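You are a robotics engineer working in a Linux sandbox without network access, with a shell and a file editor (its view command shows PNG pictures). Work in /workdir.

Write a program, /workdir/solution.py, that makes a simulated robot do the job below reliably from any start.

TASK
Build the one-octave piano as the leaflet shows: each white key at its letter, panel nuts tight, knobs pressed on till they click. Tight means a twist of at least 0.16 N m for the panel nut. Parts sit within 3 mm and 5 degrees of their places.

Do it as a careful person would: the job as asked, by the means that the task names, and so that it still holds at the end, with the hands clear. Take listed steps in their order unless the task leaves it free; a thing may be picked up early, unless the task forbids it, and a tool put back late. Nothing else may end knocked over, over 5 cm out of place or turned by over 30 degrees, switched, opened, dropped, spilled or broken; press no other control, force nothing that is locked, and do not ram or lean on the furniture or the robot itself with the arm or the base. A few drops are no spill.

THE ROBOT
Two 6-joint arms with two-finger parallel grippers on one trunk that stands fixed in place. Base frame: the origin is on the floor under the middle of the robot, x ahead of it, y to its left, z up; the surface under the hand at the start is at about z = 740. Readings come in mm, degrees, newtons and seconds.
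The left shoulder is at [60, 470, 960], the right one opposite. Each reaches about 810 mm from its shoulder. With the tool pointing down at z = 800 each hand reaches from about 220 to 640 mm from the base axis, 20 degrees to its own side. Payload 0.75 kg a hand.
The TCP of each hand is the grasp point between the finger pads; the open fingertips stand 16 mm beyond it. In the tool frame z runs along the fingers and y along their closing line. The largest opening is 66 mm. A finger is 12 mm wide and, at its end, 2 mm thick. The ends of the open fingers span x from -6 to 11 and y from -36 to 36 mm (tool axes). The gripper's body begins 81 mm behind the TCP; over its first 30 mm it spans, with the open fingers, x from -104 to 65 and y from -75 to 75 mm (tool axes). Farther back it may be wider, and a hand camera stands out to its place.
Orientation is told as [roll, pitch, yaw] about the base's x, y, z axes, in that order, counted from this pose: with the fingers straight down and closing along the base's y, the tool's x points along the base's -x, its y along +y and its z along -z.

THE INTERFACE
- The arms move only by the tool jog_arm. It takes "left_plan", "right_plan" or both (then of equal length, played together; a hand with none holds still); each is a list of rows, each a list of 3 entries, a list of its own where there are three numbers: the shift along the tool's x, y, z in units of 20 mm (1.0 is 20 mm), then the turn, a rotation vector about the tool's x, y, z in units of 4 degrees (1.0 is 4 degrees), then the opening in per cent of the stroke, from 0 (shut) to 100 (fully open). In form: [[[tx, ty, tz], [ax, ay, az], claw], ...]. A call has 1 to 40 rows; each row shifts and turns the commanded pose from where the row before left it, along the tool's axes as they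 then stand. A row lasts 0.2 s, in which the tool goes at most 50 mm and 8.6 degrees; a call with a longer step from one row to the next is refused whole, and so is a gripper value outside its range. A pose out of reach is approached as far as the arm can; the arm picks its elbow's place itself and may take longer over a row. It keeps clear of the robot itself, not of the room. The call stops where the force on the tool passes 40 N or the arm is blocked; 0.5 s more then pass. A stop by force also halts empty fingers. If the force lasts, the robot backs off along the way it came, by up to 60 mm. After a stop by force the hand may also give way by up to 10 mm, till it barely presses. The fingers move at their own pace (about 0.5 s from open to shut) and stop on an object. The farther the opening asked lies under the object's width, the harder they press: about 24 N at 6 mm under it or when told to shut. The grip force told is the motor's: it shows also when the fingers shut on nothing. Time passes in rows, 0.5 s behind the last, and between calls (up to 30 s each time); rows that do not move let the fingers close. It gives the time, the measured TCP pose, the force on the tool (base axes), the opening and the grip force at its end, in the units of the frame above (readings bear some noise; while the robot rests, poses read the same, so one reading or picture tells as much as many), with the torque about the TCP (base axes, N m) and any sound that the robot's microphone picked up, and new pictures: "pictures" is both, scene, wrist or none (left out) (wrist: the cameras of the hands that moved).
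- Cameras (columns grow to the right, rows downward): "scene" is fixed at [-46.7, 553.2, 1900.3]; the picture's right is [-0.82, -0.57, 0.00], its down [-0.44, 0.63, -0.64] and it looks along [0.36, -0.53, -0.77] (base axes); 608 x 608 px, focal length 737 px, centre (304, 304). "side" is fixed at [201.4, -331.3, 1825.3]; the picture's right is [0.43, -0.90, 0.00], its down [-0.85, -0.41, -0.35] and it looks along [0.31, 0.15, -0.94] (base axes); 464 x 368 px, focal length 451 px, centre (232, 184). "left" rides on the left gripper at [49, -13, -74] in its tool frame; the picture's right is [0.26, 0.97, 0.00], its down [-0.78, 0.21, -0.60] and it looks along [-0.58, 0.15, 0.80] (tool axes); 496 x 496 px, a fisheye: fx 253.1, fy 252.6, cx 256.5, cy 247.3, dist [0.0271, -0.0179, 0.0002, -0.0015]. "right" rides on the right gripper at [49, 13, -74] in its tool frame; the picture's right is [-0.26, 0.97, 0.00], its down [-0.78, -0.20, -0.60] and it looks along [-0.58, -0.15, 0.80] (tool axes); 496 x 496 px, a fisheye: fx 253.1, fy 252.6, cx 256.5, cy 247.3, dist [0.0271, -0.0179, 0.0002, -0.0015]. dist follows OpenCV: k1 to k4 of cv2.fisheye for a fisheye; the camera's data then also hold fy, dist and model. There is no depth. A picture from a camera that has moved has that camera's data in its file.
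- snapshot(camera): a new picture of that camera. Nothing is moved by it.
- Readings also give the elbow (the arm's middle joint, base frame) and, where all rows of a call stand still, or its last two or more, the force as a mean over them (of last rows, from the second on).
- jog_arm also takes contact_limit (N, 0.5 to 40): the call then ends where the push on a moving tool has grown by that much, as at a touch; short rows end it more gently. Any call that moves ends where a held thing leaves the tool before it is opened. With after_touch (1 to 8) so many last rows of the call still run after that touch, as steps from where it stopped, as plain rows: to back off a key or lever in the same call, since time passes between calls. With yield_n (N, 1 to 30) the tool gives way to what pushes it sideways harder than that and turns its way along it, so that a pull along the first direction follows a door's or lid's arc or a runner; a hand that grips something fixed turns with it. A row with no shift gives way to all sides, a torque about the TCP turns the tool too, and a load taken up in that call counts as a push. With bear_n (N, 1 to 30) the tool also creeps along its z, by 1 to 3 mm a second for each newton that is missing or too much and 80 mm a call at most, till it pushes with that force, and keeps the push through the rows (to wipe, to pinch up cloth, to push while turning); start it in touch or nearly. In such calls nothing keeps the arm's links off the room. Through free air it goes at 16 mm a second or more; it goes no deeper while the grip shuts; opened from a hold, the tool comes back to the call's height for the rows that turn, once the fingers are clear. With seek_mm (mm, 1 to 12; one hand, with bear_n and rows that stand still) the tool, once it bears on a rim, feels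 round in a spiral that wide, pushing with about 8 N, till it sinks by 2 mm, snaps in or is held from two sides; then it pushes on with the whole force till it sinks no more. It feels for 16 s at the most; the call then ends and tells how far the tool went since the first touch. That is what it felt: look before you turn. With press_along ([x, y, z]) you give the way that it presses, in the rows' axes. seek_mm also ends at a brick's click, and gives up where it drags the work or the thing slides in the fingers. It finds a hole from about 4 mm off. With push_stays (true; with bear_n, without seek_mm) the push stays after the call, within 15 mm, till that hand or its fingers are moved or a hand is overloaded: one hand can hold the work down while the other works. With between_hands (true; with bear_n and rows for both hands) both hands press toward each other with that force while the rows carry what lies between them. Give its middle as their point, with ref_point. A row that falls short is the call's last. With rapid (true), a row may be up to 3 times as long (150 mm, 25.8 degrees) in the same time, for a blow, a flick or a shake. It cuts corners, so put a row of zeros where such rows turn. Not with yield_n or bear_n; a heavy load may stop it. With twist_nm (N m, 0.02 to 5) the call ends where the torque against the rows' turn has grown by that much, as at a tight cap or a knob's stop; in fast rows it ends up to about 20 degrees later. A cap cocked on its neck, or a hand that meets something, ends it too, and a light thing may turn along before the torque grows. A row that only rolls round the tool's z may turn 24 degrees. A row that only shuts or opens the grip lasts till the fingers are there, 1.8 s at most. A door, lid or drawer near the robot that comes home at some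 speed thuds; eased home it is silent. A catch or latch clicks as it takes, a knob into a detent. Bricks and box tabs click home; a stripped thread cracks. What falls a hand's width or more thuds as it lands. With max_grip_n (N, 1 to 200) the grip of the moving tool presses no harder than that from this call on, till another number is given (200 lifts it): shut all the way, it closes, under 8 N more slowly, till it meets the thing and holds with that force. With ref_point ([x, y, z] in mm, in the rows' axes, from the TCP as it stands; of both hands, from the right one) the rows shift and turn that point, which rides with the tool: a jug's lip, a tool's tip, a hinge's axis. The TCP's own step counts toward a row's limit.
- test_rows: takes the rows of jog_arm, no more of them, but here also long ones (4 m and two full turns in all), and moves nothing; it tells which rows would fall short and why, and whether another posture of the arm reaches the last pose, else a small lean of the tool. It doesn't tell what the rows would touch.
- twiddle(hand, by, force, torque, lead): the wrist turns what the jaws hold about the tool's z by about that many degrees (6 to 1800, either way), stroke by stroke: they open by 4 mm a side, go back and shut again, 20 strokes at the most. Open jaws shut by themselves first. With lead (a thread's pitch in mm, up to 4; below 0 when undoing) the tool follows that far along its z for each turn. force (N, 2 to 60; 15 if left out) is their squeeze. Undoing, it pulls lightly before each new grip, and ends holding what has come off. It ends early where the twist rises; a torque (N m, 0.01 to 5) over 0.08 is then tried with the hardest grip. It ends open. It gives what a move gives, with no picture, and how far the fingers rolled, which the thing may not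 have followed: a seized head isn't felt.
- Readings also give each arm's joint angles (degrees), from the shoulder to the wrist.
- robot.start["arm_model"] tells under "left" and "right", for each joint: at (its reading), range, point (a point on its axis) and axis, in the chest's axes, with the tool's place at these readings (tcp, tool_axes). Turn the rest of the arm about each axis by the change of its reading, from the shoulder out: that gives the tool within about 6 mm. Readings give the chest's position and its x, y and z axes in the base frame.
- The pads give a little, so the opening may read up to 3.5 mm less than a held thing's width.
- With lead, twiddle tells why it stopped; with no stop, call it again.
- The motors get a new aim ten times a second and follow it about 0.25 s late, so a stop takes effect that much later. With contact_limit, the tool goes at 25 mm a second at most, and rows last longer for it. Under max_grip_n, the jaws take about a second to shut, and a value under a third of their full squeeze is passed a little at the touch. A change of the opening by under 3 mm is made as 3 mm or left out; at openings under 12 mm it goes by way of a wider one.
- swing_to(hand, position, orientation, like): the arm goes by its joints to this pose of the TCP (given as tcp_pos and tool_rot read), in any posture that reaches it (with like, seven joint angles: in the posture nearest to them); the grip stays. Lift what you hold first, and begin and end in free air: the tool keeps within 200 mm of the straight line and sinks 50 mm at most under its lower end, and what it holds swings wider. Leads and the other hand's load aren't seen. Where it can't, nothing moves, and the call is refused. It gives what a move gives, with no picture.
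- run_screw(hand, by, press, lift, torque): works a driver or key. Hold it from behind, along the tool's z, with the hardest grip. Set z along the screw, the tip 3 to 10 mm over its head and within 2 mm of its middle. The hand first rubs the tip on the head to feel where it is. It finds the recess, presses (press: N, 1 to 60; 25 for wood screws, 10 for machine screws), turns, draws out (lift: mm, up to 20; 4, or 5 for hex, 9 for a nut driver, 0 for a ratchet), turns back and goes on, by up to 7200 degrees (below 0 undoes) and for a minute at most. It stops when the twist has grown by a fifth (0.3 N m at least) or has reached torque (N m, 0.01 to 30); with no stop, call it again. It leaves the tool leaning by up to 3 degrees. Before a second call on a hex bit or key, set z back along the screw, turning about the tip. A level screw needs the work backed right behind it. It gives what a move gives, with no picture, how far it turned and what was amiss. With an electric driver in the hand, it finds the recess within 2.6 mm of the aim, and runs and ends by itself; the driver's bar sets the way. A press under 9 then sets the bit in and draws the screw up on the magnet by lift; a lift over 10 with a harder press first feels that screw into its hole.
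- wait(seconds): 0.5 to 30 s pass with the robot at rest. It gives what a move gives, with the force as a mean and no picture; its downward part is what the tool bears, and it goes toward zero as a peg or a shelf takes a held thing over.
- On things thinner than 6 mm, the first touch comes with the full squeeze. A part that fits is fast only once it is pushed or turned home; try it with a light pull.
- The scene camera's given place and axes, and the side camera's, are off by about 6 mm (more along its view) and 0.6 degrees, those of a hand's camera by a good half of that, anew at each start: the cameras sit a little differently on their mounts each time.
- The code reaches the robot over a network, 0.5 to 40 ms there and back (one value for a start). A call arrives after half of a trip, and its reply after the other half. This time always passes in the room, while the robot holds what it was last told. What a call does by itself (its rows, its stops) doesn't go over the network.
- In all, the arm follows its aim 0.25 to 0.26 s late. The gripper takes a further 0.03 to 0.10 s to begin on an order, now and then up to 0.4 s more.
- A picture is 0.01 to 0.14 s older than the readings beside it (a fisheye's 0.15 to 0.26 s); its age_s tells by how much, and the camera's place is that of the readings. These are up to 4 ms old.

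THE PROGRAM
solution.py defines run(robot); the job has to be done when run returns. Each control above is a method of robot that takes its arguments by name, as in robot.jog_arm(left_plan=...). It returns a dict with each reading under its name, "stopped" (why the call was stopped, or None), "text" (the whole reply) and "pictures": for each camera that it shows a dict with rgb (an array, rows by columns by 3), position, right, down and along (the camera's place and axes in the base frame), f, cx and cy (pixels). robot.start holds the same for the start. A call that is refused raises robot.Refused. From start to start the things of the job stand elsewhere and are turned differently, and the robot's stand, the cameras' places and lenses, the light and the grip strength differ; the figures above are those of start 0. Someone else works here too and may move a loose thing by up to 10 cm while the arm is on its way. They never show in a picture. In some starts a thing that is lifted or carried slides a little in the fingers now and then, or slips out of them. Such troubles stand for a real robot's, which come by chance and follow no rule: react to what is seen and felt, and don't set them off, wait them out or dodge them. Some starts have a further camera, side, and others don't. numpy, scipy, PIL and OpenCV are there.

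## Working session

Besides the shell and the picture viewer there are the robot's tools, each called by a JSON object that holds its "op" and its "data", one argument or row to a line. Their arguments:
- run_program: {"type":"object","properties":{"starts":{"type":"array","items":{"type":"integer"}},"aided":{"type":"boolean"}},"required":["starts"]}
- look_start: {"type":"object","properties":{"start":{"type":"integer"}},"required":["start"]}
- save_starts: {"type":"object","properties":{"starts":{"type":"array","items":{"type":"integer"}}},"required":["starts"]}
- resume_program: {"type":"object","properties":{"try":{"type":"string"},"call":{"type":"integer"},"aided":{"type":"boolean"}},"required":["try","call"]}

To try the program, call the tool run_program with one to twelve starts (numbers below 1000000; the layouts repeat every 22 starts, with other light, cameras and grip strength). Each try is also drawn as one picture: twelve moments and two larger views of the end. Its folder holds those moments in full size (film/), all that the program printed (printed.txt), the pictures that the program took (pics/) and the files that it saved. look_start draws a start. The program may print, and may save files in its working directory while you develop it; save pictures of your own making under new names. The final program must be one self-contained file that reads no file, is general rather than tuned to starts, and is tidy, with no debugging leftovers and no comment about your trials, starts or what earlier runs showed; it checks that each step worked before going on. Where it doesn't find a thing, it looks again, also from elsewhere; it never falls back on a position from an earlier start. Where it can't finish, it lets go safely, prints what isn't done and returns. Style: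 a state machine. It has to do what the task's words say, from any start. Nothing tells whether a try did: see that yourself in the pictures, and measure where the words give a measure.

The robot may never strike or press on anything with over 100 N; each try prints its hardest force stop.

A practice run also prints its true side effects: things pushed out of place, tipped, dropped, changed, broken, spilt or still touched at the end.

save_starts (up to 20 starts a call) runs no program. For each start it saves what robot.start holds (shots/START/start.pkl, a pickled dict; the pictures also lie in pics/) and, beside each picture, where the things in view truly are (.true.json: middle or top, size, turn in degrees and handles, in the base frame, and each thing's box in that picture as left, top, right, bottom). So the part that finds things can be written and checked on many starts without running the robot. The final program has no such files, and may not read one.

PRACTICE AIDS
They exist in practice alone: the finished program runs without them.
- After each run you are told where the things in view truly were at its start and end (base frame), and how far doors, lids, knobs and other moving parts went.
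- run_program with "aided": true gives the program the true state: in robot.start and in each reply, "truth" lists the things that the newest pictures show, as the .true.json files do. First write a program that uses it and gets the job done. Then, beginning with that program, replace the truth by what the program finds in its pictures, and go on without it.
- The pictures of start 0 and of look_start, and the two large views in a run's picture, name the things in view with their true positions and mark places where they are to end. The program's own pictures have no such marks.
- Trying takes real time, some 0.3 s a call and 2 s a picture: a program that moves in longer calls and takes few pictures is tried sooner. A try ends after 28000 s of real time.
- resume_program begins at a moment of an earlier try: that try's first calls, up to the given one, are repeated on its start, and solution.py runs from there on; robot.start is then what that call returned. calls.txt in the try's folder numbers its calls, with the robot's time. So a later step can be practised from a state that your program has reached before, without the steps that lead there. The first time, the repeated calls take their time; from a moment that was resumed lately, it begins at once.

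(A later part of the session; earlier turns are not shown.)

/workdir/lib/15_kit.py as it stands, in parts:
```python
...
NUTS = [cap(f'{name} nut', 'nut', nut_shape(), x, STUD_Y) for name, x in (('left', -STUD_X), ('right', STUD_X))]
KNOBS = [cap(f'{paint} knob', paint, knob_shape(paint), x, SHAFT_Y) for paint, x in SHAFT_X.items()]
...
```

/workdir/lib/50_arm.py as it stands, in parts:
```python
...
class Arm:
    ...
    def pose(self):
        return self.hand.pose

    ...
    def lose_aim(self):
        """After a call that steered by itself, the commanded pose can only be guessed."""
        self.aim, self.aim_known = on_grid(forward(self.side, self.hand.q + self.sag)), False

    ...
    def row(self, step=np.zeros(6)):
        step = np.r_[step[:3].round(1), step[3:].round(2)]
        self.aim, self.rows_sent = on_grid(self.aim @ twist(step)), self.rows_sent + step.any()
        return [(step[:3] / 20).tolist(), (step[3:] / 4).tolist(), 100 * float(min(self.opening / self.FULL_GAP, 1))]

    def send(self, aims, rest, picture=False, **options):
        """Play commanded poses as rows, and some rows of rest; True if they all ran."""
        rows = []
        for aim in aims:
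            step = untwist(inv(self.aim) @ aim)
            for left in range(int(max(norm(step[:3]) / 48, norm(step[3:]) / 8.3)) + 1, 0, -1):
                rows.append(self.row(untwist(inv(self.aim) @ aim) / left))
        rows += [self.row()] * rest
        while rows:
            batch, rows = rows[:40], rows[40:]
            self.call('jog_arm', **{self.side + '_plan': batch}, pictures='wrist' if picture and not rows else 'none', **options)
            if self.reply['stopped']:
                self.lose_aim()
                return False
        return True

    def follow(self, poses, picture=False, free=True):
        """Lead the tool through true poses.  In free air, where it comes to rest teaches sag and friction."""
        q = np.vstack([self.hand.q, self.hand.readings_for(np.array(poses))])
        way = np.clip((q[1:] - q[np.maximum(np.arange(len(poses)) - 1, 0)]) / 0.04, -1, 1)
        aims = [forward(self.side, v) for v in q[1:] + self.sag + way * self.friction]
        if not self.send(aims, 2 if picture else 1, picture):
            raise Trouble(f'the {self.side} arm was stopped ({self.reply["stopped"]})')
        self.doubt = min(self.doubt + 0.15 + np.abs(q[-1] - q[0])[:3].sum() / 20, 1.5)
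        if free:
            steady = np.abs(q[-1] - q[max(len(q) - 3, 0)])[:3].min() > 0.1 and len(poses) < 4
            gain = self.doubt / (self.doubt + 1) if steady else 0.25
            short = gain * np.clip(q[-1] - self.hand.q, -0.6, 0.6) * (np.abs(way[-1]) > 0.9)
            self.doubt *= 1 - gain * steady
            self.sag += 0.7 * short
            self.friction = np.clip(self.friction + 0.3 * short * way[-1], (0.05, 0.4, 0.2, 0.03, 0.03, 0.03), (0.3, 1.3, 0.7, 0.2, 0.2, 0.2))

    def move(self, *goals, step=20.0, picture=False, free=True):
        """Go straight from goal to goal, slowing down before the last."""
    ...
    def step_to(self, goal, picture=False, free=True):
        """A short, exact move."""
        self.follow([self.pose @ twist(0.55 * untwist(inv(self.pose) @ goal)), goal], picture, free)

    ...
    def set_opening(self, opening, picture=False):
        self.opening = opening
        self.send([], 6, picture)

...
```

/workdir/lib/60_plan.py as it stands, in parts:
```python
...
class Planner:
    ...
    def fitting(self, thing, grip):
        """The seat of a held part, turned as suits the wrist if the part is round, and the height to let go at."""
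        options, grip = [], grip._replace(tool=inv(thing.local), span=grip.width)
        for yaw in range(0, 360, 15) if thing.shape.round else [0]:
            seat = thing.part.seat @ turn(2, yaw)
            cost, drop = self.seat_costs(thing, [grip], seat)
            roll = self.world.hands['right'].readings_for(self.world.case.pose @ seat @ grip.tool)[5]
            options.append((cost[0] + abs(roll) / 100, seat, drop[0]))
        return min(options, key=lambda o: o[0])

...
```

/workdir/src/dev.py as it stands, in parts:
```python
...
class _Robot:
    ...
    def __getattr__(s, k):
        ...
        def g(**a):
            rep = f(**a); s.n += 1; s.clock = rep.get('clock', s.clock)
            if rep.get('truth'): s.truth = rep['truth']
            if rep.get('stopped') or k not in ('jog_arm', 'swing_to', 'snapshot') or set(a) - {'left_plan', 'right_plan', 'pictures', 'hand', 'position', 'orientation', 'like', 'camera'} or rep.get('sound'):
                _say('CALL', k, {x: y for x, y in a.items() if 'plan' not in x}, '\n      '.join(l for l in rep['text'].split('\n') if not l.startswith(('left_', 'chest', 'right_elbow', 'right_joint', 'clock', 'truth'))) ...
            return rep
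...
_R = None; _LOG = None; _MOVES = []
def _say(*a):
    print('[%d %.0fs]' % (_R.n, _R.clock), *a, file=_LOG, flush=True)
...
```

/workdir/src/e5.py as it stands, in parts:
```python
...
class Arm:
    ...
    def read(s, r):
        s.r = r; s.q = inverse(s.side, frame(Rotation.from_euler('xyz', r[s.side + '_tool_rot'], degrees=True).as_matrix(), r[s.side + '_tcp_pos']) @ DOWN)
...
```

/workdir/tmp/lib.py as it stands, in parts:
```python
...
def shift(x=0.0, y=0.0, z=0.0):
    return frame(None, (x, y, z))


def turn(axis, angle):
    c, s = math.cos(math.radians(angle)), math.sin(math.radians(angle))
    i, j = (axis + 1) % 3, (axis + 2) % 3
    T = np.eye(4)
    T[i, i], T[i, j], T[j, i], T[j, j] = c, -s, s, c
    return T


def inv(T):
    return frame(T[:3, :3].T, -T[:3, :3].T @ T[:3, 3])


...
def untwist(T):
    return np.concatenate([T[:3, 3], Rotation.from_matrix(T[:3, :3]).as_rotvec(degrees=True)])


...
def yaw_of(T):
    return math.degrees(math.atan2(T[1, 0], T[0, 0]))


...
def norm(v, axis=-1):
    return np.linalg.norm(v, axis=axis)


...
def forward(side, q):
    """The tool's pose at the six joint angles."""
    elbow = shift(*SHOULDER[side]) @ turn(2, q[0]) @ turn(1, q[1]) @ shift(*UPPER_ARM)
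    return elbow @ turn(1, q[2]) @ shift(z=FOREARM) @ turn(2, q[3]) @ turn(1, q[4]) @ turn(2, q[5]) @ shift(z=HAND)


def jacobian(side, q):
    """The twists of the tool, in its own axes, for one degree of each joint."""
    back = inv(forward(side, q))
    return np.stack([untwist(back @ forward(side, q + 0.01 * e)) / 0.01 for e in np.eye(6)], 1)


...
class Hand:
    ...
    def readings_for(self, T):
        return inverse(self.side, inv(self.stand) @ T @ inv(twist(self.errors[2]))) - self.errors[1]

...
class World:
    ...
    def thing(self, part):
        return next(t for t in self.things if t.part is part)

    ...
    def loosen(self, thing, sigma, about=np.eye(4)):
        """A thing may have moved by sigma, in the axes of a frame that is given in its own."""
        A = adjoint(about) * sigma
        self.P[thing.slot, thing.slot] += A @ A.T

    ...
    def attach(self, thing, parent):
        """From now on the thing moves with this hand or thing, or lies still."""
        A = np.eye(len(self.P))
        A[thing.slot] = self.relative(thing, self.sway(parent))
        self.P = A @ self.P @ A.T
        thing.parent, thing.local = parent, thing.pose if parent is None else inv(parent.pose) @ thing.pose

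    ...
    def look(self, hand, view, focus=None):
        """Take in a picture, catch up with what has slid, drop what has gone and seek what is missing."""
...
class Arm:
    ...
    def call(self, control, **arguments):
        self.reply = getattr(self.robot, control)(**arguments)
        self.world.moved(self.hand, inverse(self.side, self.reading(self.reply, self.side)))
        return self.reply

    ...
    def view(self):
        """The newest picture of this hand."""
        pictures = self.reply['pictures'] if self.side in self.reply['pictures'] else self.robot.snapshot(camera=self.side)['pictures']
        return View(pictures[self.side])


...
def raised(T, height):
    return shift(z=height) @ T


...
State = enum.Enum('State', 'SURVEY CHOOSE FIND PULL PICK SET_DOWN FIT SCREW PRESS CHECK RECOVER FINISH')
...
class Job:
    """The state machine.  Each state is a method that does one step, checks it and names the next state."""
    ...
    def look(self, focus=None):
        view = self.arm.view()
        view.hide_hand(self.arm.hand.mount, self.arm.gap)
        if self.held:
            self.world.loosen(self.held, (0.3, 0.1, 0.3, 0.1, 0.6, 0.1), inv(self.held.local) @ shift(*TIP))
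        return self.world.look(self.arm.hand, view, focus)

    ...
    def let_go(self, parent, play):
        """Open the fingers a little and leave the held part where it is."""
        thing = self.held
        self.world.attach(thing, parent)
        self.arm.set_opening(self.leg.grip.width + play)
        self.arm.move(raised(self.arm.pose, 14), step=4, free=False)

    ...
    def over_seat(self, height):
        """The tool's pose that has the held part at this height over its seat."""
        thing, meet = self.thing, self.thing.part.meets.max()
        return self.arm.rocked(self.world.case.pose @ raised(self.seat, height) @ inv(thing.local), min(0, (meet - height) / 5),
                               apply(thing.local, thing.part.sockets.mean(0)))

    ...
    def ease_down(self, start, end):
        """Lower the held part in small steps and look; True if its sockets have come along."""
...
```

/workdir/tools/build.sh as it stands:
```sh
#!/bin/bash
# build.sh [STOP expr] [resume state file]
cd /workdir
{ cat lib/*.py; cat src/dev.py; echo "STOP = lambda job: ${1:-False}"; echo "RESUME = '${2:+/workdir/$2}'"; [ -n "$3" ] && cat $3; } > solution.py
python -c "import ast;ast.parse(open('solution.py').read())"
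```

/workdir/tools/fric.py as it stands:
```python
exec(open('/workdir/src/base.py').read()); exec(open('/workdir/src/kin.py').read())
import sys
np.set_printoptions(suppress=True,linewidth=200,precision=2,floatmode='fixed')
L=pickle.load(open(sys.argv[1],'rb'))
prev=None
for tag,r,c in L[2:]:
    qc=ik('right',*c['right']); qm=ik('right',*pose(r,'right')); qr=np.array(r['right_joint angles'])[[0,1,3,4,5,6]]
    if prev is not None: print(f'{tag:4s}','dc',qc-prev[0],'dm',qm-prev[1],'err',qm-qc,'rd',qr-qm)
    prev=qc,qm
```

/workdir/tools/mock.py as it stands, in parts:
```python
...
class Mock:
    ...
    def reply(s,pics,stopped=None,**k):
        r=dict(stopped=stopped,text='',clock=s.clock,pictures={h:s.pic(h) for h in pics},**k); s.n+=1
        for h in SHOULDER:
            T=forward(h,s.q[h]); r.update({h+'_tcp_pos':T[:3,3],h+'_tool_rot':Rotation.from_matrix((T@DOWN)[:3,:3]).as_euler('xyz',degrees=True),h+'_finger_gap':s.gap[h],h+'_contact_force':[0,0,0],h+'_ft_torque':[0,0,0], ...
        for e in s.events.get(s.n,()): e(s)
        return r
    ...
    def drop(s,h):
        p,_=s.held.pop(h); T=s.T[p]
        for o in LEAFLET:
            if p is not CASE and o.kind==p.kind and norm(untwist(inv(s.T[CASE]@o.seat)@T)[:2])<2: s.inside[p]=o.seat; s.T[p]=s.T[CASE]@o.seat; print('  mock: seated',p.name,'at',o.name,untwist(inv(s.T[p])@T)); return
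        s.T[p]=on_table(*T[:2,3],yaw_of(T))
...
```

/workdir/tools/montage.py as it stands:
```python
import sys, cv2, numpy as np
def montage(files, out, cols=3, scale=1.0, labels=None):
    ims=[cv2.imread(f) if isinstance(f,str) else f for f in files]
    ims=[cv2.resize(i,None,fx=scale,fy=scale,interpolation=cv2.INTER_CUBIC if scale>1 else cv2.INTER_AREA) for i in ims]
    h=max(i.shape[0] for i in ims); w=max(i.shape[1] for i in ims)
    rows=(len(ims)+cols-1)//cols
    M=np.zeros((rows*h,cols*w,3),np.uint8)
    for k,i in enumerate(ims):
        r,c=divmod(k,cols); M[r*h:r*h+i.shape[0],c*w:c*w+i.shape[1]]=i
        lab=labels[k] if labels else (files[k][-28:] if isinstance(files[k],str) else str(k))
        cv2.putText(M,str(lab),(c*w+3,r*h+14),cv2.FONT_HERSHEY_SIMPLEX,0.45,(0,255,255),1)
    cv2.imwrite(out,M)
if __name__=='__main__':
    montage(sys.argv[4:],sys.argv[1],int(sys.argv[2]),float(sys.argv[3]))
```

View /workdir/tmp/a.png

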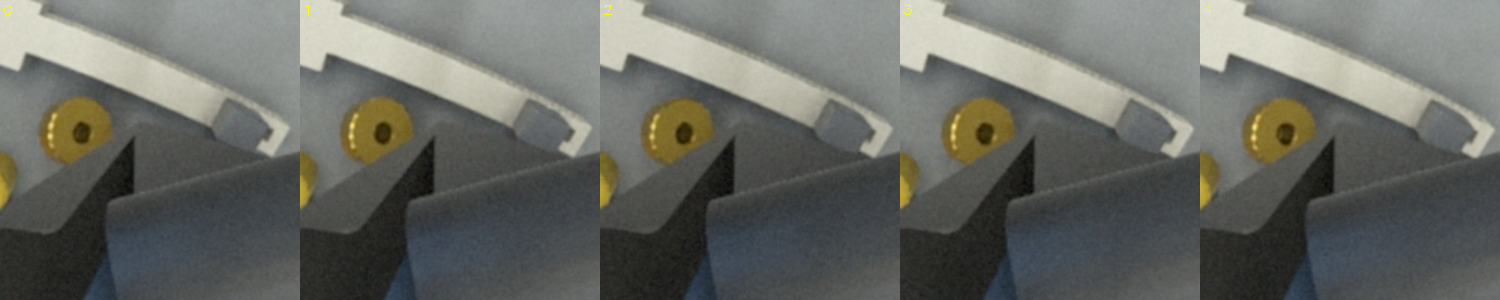

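```bash
cd /workdir; tail -24 runs/021_start7/calls.txt | cut -c1-200; echo; tail -14 runs/019_start7/calls.txt; ls runs/021_start7; cat runs/021_start7/printed.txt | head
```

```text
68 168.5 s jog_arm
69 170.2 s jog_arm
70 175.4 s jog_arm
71 177.3 s jog_arm
72 178.4 s jog_arm
73 179.5 s jog_arm
74 180.7 s jog_arm
75 182.6 s jog_arm
76 183.9 s jog_arm
77 186.8 s jog_arm
78 188.3 s jog_arm
79 189.7 s jog_arm
80 191.2 s jog_arm
81 192.3 s jog_arm
82 194.3 s twiddle
83 194.3 s snapshot
84 196.4 s twiddle
85 196.4 s snapshot
86 198.4 s twiddle
87 198.4 s snapshot
88 200.4 s twiddle
89 200.4 s snapshot
90 202.5 s twiddle
91 202.5 s snapshot

68 168.5 s jog_arm
69 170.2 s jog_arm
70 175.4 s jog_arm
71 177.3 s jog_arm
72 178.4 s jog_arm
73 179.5 s jog_arm
74 180.7 s jog_arm
75 182.6 s jog_arm
76 183.9 s jog_arm
77 189.9 s jog_arm
78 191.3 s jog_arm
79 192.6 s jog_arm
80 194.1 s jog_arm
81 195.2 s jog_arm
calls.txt
film
film.png
log.txt
look
moves.pkl
pics
printed.txt
solution.py
state
tw83.png
tw85.png
tw87.png
tw89.png
tw91.png
[ WARN:0@20.313] global loadsave.cpp:1063 imwrite_ Unsupported depth image for selected encoder is fallbacked to CV_8U.
```

View /workdir/runs/021_start7/film.png

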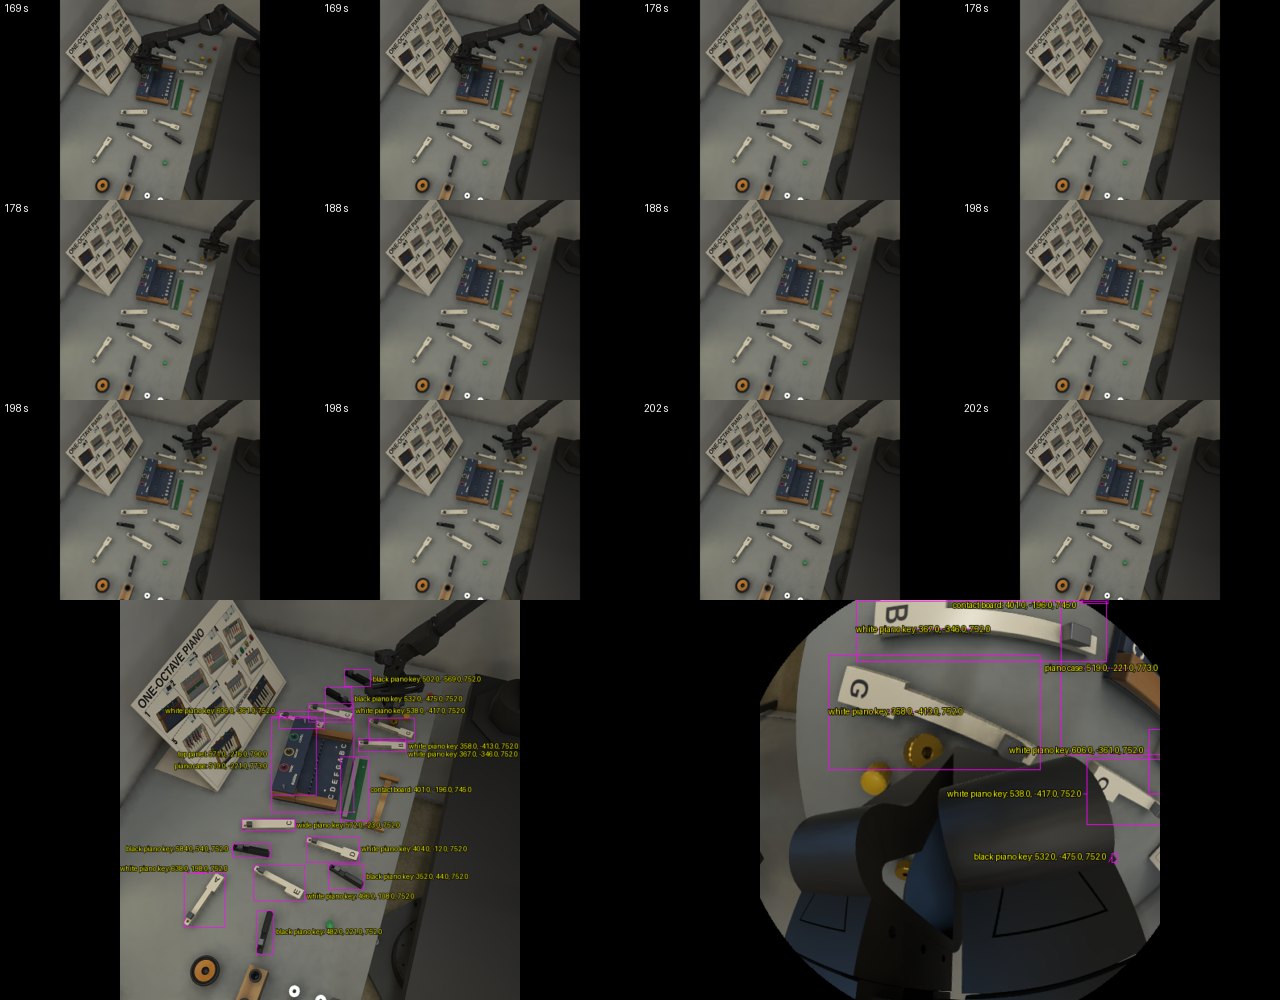

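```bash
cd /workdir; python - <<'EOF'
s=open('lib/60_plan.py').read()
s=s.replace("""            roll = self.world.hands['right'].readings_for(self.world.case.pose @ seat @ grip.tool)[5]
            options.append((cost[0] + abs(roll) / 100, seat, drop[0]))""",
"""            hand = self.world.hands['right']
            roll = hand.readings_for(self.world.case.pose @ seat @ grip.tool)[5]
            options.append((cost[0] + (roll / 110) ** 4 + norm((seat @ grip.tool @ hand.mount)[:2, 3]) / 30, seat, drop[0]))""")
s=s.replace("turned as suits the wrist if the part is round","turned as suits wrist and camera if the part is round")
open('lib/60_plan.py','w').write(s)
EOF
cat > src/x_tw.py <<'EOF'
def PREPARE(job):
    job.todo = [NUTS[1], KNOBS[1], KNOBS[2]]
def _screw(job):
    arm = job.arm; w = job.world; w.case.found = True
    def tell(tag): _say(tag, 'tool in seat', untwist(inv(w.case.pose @ job.thing.part.seat) @ arm.pose @ shift(0, 0, 16) @ turn(0, 180)), 'q', arm.hand.q, 'gap', arm.gap)
    tell('start')
    for by in (180, 540, 720, 720, 1800):
        r = arm.call('twiddle', hand='right', by=by, force=15, torque=0.2, lead=1.0); tell('twiddle %d' % by)
        v = arm.view(); cv2.imwrite('tw%d.png' % _R.n, v.rgb[:, :, ::-1].astype(np.uint8))
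Job.screw = _screw
EOF
sed -i "s/if not l.startswith(('left_', 'chest', 'right_elbow', 'right_joint', 'clock', 'truth'))/if not l.startswith(('left_', 'chest', 'right_elbow', 'right_joint', 'clock', 'truth', 'right_t', 'right_contact'))/; s/'\\\\n      '.join/' | '.join/" src/dev.py; grep -n "CALL" src/dev.py
tools/build.sh "False" runs/018_start7/state/0069_CHOOSE.pkl src/x_tw.py
```

```text
29:                _say('CALL', k, {x: y for x, y in a.items() if 'plan' not in x}, ' | '.join(l for l in rep['text'].split('\n') if not l.startswith(('left_', 'chest', 'right_elbow', 'right_joint', 'clock', 'truth', 'right_t', 'right_contact')))[:900])
```

{"op": "resume_program", "data": {
  "try": "018_start7",
  "call": 69,
  "aided": true
}}

```text
start 7: the program ran to its end; ended at 461 s after 22 calls; force stops 0; side effects: oct panel is still touched; oct nut0 is still touched; picture: runs/022_start7/film.png
truly, at the start (base frame, mm): piano case middle [591.0, -201.0, 773.0], turned -90.0 degrees; contact board middle [401.0, -196.0, 745.0], turned -84.0 degrees; white piano key middle [538.0, -417.0, 752.0], turned -91.0 degrees; white piano key middle [404.0, -12.0, 752.0], turned -92.0 degrees; white piano key middle [496.0, 108.0, 752.0], turned -100.0 degrees; white piano key middle [606.0, -361.0, 752.0], turned -93.0 degrees; white piano key middle [358.0, -414.0, 752.0], turned -96.0 degrees; white piano key middle [638.0, 198.0, 752.0], turned -10.0 degrees; white piano key middle [367.0, -346.0, 752.0], turned -74.0 degrees; wide piano key middle [572.0, -23.0, 752.0], turned -71.0 degrees; black piano key middle [584.0, 54.0, 752.0], turned -83.0 degrees; black piano key middle [352.0, 44.0, 752.0], turned -105.0 degrees; black piano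 key middle [532.0, -475.0, 752.0], turned 72.0 degrees; black piano key middle [482.0, 221.0, 752.0], turned 6.0 degrees; black piano key middle [502.0, -569.0, 752.0], turned -109.0 degrees; top panel middle [322.0, -174.0, 758.0], turned -90.0 degrees
truly, at the end (base frame, mm): piano case middle [527.0, -221.0, 773.0], turned -79.0 degrees; contact board middle [401.0, -196.0, 745.0], turned -84.0 degrees; white piano key middle [538.0, -417.0, 752.0], turned -91.0 degrees; white piano key middle [404.0, -12.0, 752.0], turned -92.0 degrees; white piano key middle [496.0, 108.0, 752.0], turned -100.0 degrees; white piano key middle [606.0, -361.0, 752.0], turned -93.0 degrees; white piano key middle [358.0, -414.0, 752.0], turned -96.0 degrees; white piano key middle [638.0, 198.0, 752.0], turned -10.0 degrees; white piano key middle [367.0, -346.0, 752.0], turned -74.0 degrees; wide piano key middle [572.0, -23.0, 752.0], turned -71.0 degrees; black piano key middle [584.0, 54.0, 752.0], turned -83.0 degrees; black piano key middle [352.0, 44.0, 752.0], turned -105.0 degrees; black piano key middle [532.0, -475.0, 752.0], turned 72.0 degrees; black piano key middle [482.0, 221.0, 752.0], turned 6.0 degrees; black piano key middle [502.0, -569.0, 752.0], turned -109.0 degrees; top panel middle [579.0, -210.0, 790.0], turned -79.0 degrees
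```

```bash
cd /workdir; cut -c1-360 runs/022_start7/log.txt | head -50; python - <<'EOF'
import sys,glob,cv2; sys.path.insert(0,'/workdir/tools')
from montage import montage
montage([cv2.resize((255*(cv2.imread(f)[100:300,150:350]/255)**.7).astype('uint8'),None,fx=2.4,fy=2.4) for f in sorted(glob.glob('/workdir/runs/022_start7/tw*.png'))],'/workdir/tmp/a.png',3)
EOF
```

```text
[69 0s] PICK right nut right tip [0.  3.7 4. ] lean -0 head 90 span 23 open 35 
[70 175s] look 0070_024 r 0.2s jump 1.3 case 0.00/0 right nut 0.76/54 poor: 
[76 184s] FIT right nut 
[77 189s] look 0077_025 r 0.4s jump 0.4 case 0.69/169 right nut 0.69/47 poor: 
[77 189s]    in hand [-0.03 -0.02 -0.97  0.3  -1.43  0.01] to seat [  2.21  -1.19  26.63  -3.09  -5.47 134.57]
[78 191s]    h 23.0 [ 0.36 -1.26 -3.21] [-7.9 -3.1 -0.3] 21.0
[79 192s]    h 18.0 [-0.29 -1.46 -0.64] [-8.1 -1.6  0.3] 21.0
[79 192s] look 0079_026 r 0.1s jump 0.2 case 0.69/174 right nut 0.81/47 poor: 
[79 192s]    in hand [-0.06 -0.03 -1.06  0.5  -1.63  0.02] to seat [ -0.45  -1.26  17.46  -0.75  -1.6  135.13]
[80 193s]    h 13.0 [ 0.21 -0.15 -1.39] [-7.3 -1.8  0.2] 21.0
[81 194s]    h 9.0 [ 0.23 -0.    0.2 ] [-6.5 -1.2 -0.5] 21.0
[81 194s] SCREW right nut 
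[81 194s] start tool in seat [   0.13   -0.04   12.03   -1.89   -0.23 -134.95] q [14.35 48.19 60.23  3.49 73.61 58.11] gap 21.0
[82 211s] CALL twiddle {'hand': 'right', 'by': 180, 'force': 15, 'torque': 0.2, 'lead': 1.0} right_mean force: [1.31, 0.28, 0.78] | right_ft_torque: [-0.08, 0.14, 0.03] | right_finger_gap: 33.5 | right_grip_force: 0.1 | fingers rolled: 180.0 | strokes: 3
[82 211s] twiddle 180 tool in seat [   1.05    1.74   11.72   -2.18   -0.13 -134.27] q [14.13 48.59 59.53  3.74 73.9  57.14] gap 33.5
[84 279s] CALL twiddle {'hand': 'right', 'by': 540, 'force': 15, 'torque': 0.2, 'lead': 1.0} right_mean force: [-3.39, -0.26, 1.64] | right_ft_torque: [-0.06, 0.04, 0.03] | right_finger_gap: 54.0 | right_grip_force: 0.0 | fingers rolled: 510.0 | strokes: 8
[84 279s] twiddle 540 tool in seat [ -4.63  -3.57   2.37   1.19   3.33 137.58] q [ 14.6   49.49  59.7    4.3   74.04 145.52] gap 54.0
[86 349s] CALL twiddle {'hand': 'right', 'by': 720, 'force': 15, 'torque': 0.2, 'lead': 1.0} right_mean force: [4.96, 1.4, 0.39] | right_ft_torque: [0.04, 0.08, 0.0] | right_finger_gap: 66.0 | right_grip_force: 0.2 | fingers rolled: 230.0 | strokes: 4
[86 349s] twiddle 720 tool in seat [  1.68  -3.35   2.06   1.63   2.38 133.55] q [ 13.95  48.56  61.55   4.28  72.27 148.86] gap 66.0
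[88 444s] CALL twiddle {'hand': 'right', 'by': 720, 'force': 15, 'torque': 0.2, 'lead': 1.0} right_mean force: [1.48, 0.0, 0.64] | right_ft_torque: [-0.01, -0.03, 0.03] | right_finger_gap: 65.8 | right_grip_force: 0.0 | fingers rolled: 614.0 | strokes: 7
[88 444s] twiddle 720 tool in seat [  0.92   2.6    0.76   2.15   2.25 134.84] q [ 13.82  49.82  59.37   4.57  72.92 147.38] gap 65.8
[90 461s] CALL twiddle {'hand': 'right', 'by': 1800, 'force': 15, 'torque': 0.2, 'lead': 1.0} right_mean force: [-2.87, -0.32, 1.47] | right_ft_torque: [0.1, -0.15, 0.0] | right_finger_gap: 0.0 | right_grip_force: 25.9 | fingers rolled: 0.0 | strokes: 0 | stopped: the grip shut on nothing
[90 461s] twiddle 1800 tool in seat [ 11.29   2.07   1.19   1.41   2.46 126.1 ] q [ 12.87  49.59  59.75   4.26  73.13 155.27] gap 0.0
[91 461s] end; real 264 s, cpu 2 s
```

View /workdir/tmp/a.png

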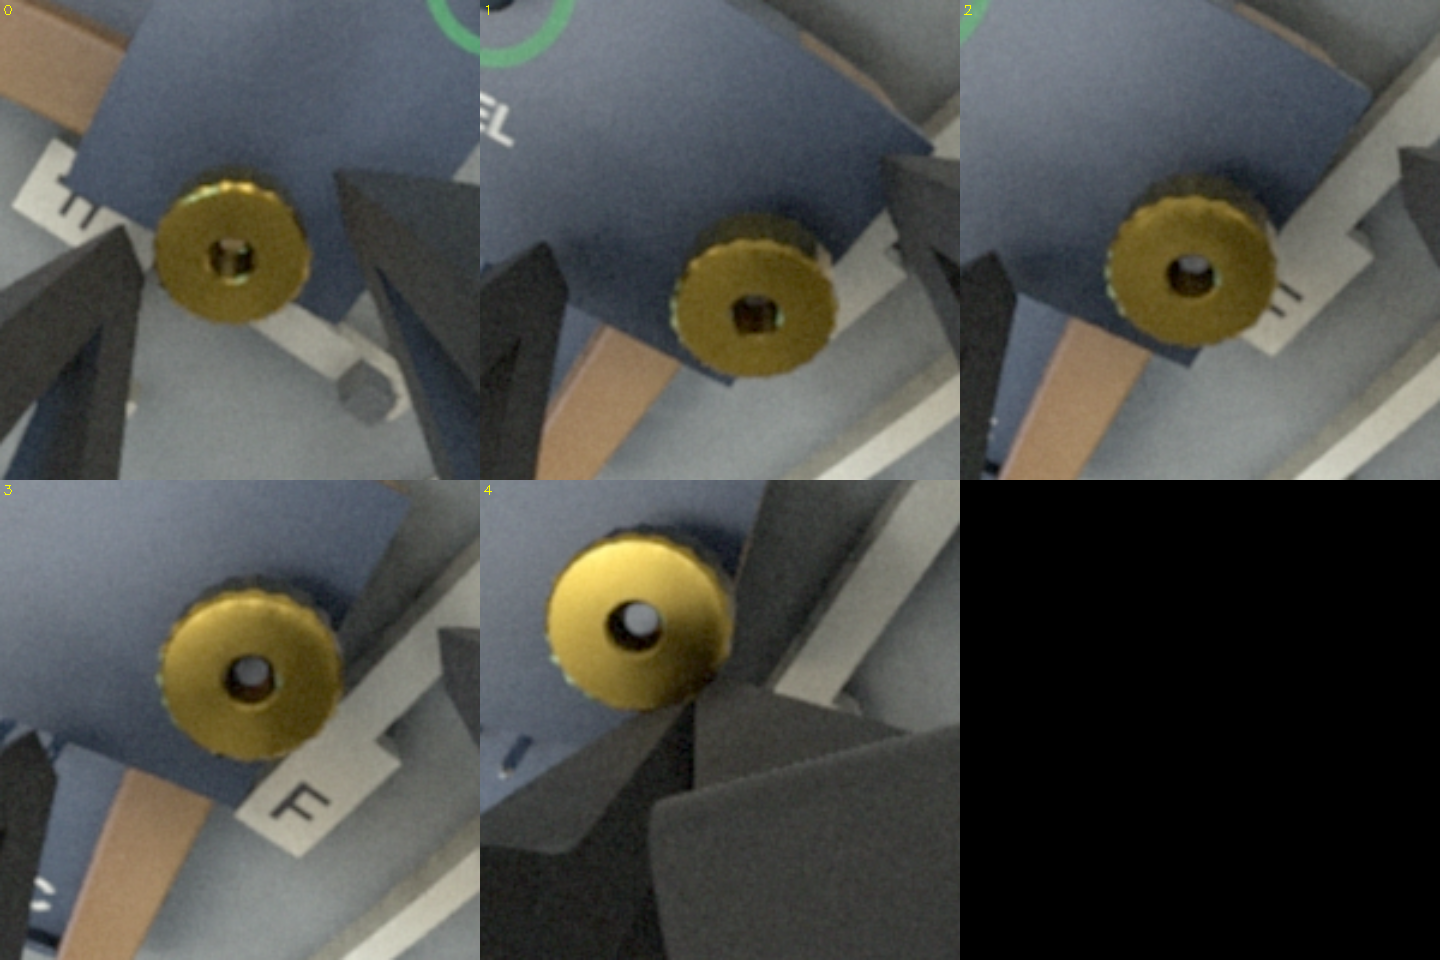

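```bash
cd /workdir; cat > tmp/t.py <<'EOF'
exec(open('/workdir/tools/dl.py').read())
for run in ('018_start7','018_start1','012_start0','018_start17'):
    M=[m for m in pickle.load(open(f'runs/{run}/moves.pkl','rb')) if m[2]=='right']
    D=[];Tq=[];Q=[]
    for m in M:
        q=m[5]; aim=m[4][-1]; F=np.array(m[10]); T=forward('right',q); J=jacobian('right',q)
        Jp=T[:3,:3]@J[:3]/np.radians(1)/1000
        D.append(aim-q); Tq.append(Jp.T@F); Q.append(q)
    D,Tq,Q=map(np.array,(D,Tq,Q))
    for j in range(3):
        A=np.c_[D[:,j],np.ones(len(D)),np.sin(np.radians(Q[:,1])),np.sin(np.radians(Q[:,1]+Q[:,2]))]; c,*_=np.linalg.lstsq(A,Tq[:,j],rcond=None); print(run,j,c,'res %.2f'%np.std(Tq[:,j]-A@c),'range %.2f'%np.std(Tq[:,j]))
    print('   std',D.std(0))
EOF
python tmp/t.py; grep -n "K\b\|stiff" tools/fric.py tools/k*.py tools/c*.py | head
```

```text
018_start7 0 [-0.99 -0.52  0.14  0.46] res 0.26 range 0.34
018_start7 1 [-0.36 -1.05  0.2   1.28] res 1.18 range 1.21
018_start7 2 [-2.76  0.83 -1.32 -1.66] res 1.24 range 1.76
   std [0.22 0.68 0.52 0.18 0.28 0.23]
018_start1 0 [-0.07  0.12 -0.22 -0.05] res 0.22 range 0.23
018_start1 1 [-0.35 -0.41  0.55  0.39] res 0.83 range 0.89
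018_start1 2 [-2.32 -1.3   0.56  0.49] res 0.86 range 1.44
   std [0.17 0.71 0.48 0.16 0.26 0.44]
012_start0 0 [-0.63 -0.1   0.04  0.01] res 0.34 range 0.35
012_start0 1 [-0.6  -0.28 -0.48  0.15] res 1.21 range 1.30
012_start0 2 [-1.34  0.13  0.2  -0.71] res 1.26 range 1.44
   std [0.13 0.78 0.52 0.2  0.34 0.23]
018_start17 0 [-0.08 -0.63 -0.15  0.74] res 0.12 range 0.13
018_start17 1 [ 0.15 -1.58  0.16  2.26] res 0.27 range 0.34
018_start17 2 [-0.93 -9.35  1.29 10.15] res 0.56 range 1.31
   std [0.15 0.44 0.48 0.1  0.32 0.27]
```

```bash
cd /workdir; python - <<'EOF'
s=open('lib/50_arm.py').read()
old=s[s.index("        rows += [self.row()] * rest\n"):s.index("    def follow(")]
new='''        return self.play(rows + [self.row()] * rest, picture, **options)

    def play(self, rows, picture=False, **options):
        while rows:
            batch, rows = rows[:40], rows[40:]
            self.call('jog_arm', **{self.side + '_plan': batch}, pictures='wrist' if picture and not rows else 'none', **options)
            if self.reply['stopped']:
                self.lose_aim()
                return False
        return True

    def roll_to(self, angle, pace, sink=0.0, picture=False, **options):
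        """Turn the last joint alone, by so many degrees a row, sinking by so many mm a turn; True if it got there."""
        by = angle - self.hand.q[5]
        n = int(abs(by) / pace) + 1
        rows = [self.row(np.array([0, 0, sink / 360, 0, 0, 1]) * by / n) for _ in range(n)]
        return self.play(rows + [self.row()] * picture, picture, **options)

'''
s=s.replace(old,new)
open('lib/50_arm.py','w').write(s)
EOF
cat > src/x_tw.py <<'EOF'
def PREPARE(job):
    job.todo = [NUTS[1], KNOBS[1], KNOBS[2]]
def _screw(job):
    arm = job.arm; w = job.world; thing = job.thing; seat = thing.part.seat
    def tell(tag): _say(tag, 'tool in seat', untwist(inv(w.case.pose @ seat) @ arm.pose @ shift(0, 0, 16) @ turn(0, 180))[:3], 'q6 %.0f' % arm.hand.q[5], 'gap', arm.gap, 'nut', untwist(inv(w.case.pose @ seat) @ thing.pose)[:3], 'F', arm.reply['right_contact_force'], arm.reply['right_ft_torque'], 'case', w.case.pose[:2, 3], '%.1f' % yaw_of(w.case.pose))
    tell('start')
    arm.follow([job.over_seat(6)], free=False, picture=True); job.look(thing); tell('pressed')
    arm.roll_to(-130, 20); tell('back')
    for n in range(16):
        ok = arm.roll_to(130, 8, twist_nm=0.2); tell('stroke')
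        if not ok: break
        w.attach(thing, w.case); w.loosen(thing, (.3, .3, 1.5, .3, .3, 0)); w.loosen(w.case, (.7, .7, 0, 0, 0, .3))
        arm.set_opening(32); arm.roll_to(-130, 22, picture=True); job.look(thing); tell('open')
        h = (inv(w.case.pose @ seat) @ thing.pose)[2, 3]
        goal = w.case.pose @ raised(seat, h + 4) @ turn(0, 180) @ shift(z=-16)
        goal = goal @ turn(2, yaw_of(inv(goal) @ arm.pose))
        arm.step_to(goal); tell('centred'); arm.set_opening(0); w.attach(thing, arm.hand)
    arm.send([], 3, picture=True); job.look(thing); tell('rest')
    for k in range(8):
        arm.roll_to(arm.hand.q[5] + 2, 1); tell('more')
    arm.set_opening(34, picture=True); w.attach(thing, w.case); w.loosen(thing, (.3, .3, 1.5, .3, .3, 0)); job.look(thing); tell('end')
    arm.move(raised(arm.pose, 25), step=5, free=False); job.todo.pop(0)
    return State.CHOOSE
def _press(job):
    arm = job.arm; w = job.world; thing = job.thing; seat = thing.part.seat
    def tell(tag): _say(tag, 'tool in seat', untwist(inv(w.case.pose @ seat) @ arm.pose @ shift(0, 0, 16) @ turn(0, 180))[:5], 'gap', arm.gap, 'knob', untwist(inv(w.case.pose @ seat) @ thing.pose)[:3], 'F', arm.reply['right_contact_force'], arm.reply['right_ft_torque'], 'case', w.case.pose[:2, 3], '%.1f' % yaw_of(w.case.pose))
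    tell('start'); job.ease_down(9, 4); tell('eased')
    for n in (5, 10, 15, 20, 25):
        arm.play([arm.row()] * 12, picture=True, bear_n=n); arm.lose_aim(); w.loosen(w.case, (.7, .7, 0, 0, 0, .3)); job.look(thing); tell('bear %d' % n)
    job.let_go(w.case, 9); job.todo.pop(0); arm.send([], 2, picture=True); w.loosen(thing, (.3, .3, 1.5, .3, .3, 0)); job.look(thing); tell('end')
    return None
Job.screw, Job.press = _screw, _press
EOF
tools/build.sh "False" runs/018_start7/state/0069_CHOOSE.pkl src/x_tw.py
```

```text
(no output)
```

{"op": "resume_program", "data": {
  "try": "018_start7",
  "call": 69,
  "aided": true
}}

```text
start 7: the program ran to its end; ended at 429 s after 108 calls; force stops 1, the hardest at 40 N; side effects: none; picture: runs/023_start7/film.png
truly, at the start (base frame, mm): piano case middle [591.0, -201.0, 773.0], turned -90.0 degrees; contact board middle [401.0, -196.0, 745.0], turned -84.0 degrees; white piano key middle [538.0, -417.0, 752.0], turned -91.0 degrees; white piano key middle [404.0, -12.0, 752.0], turned -92.0 degrees; white piano key middle [496.0, 108.0, 752.0], turned -100.0 degrees; white piano key middle [606.0, -361.0, 752.0], turned -93.0 degrees; white piano key middle [358.0, -414.0, 752.0], turned -96.0 degrees; white piano key middle [638.0, 198.0, 752.0], turned -10.0 degrees; white piano key middle [367.0, -346.0, 752.0], turned -74.0 degrees; wide piano key middle [572.0, -23.0, 752.0], turned -71.0 degrees; black piano key middle [584.0, 54.0, 752.0], turned -83.0 degrees; black piano key middle [352.0, 44.0, 752.0], turned -105.0 degrees; black piano key middle [532.0, -475.0, 752.0], turned 72.0 degrees; black piano key middle [482.0, 221.0, 752.0], turned 6.0 degrees; black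 piano key middle [502.0, -569.0, 752.0], turned -109.0 degrees; top panel middle [322.0, -174.0, 758.0], turned -90.0 degrees
truly, at the end (base frame, mm): piano case middle [517.0, -224.0, 773.0], turned -85.0 degrees; contact board middle [401.0, -196.0, 745.0], turned -84.0 degrees; white piano key middle [538.0, -417.0, 752.0], turned -91.0 degrees; white piano key middle [404.0, -12.0, 752.0], turned -92.0 degrees; white piano key middle [496.0, 108.0, 752.0], turned -100.0 degrees; white piano key middle [606.0, -361.0, 752.0], turned -93.0 degrees; white piano key middle [358.0, -414.0, 752.0], turned -96.0 degrees; white piano key middle [638.0, 198.0, 752.0], turned -10.0 degrees; white piano key middle [367.0, -346.0, 752.0], turned -74.0 degrees; wide piano key middle [572.0, -23.0, 752.0], turned -71.0 degrees; black piano key middle [584.0, 54.0, 752.0], turned -83.0 degrees; black piano key middle [352.0, 44.0, 752.0], turned -105.0 degrees; black piano key middle [532.0, -475.0, 752.0], turned 72.0 degrees; black piano key middle [482.0, 221.0, 752.0], turned 6.0 degrees; black piano key middle [502.0, -569.0, 752.0], turned -109.0 degrees; top panel middle [569.0, -219.0, 790.0], turned -85.0 degrees
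```

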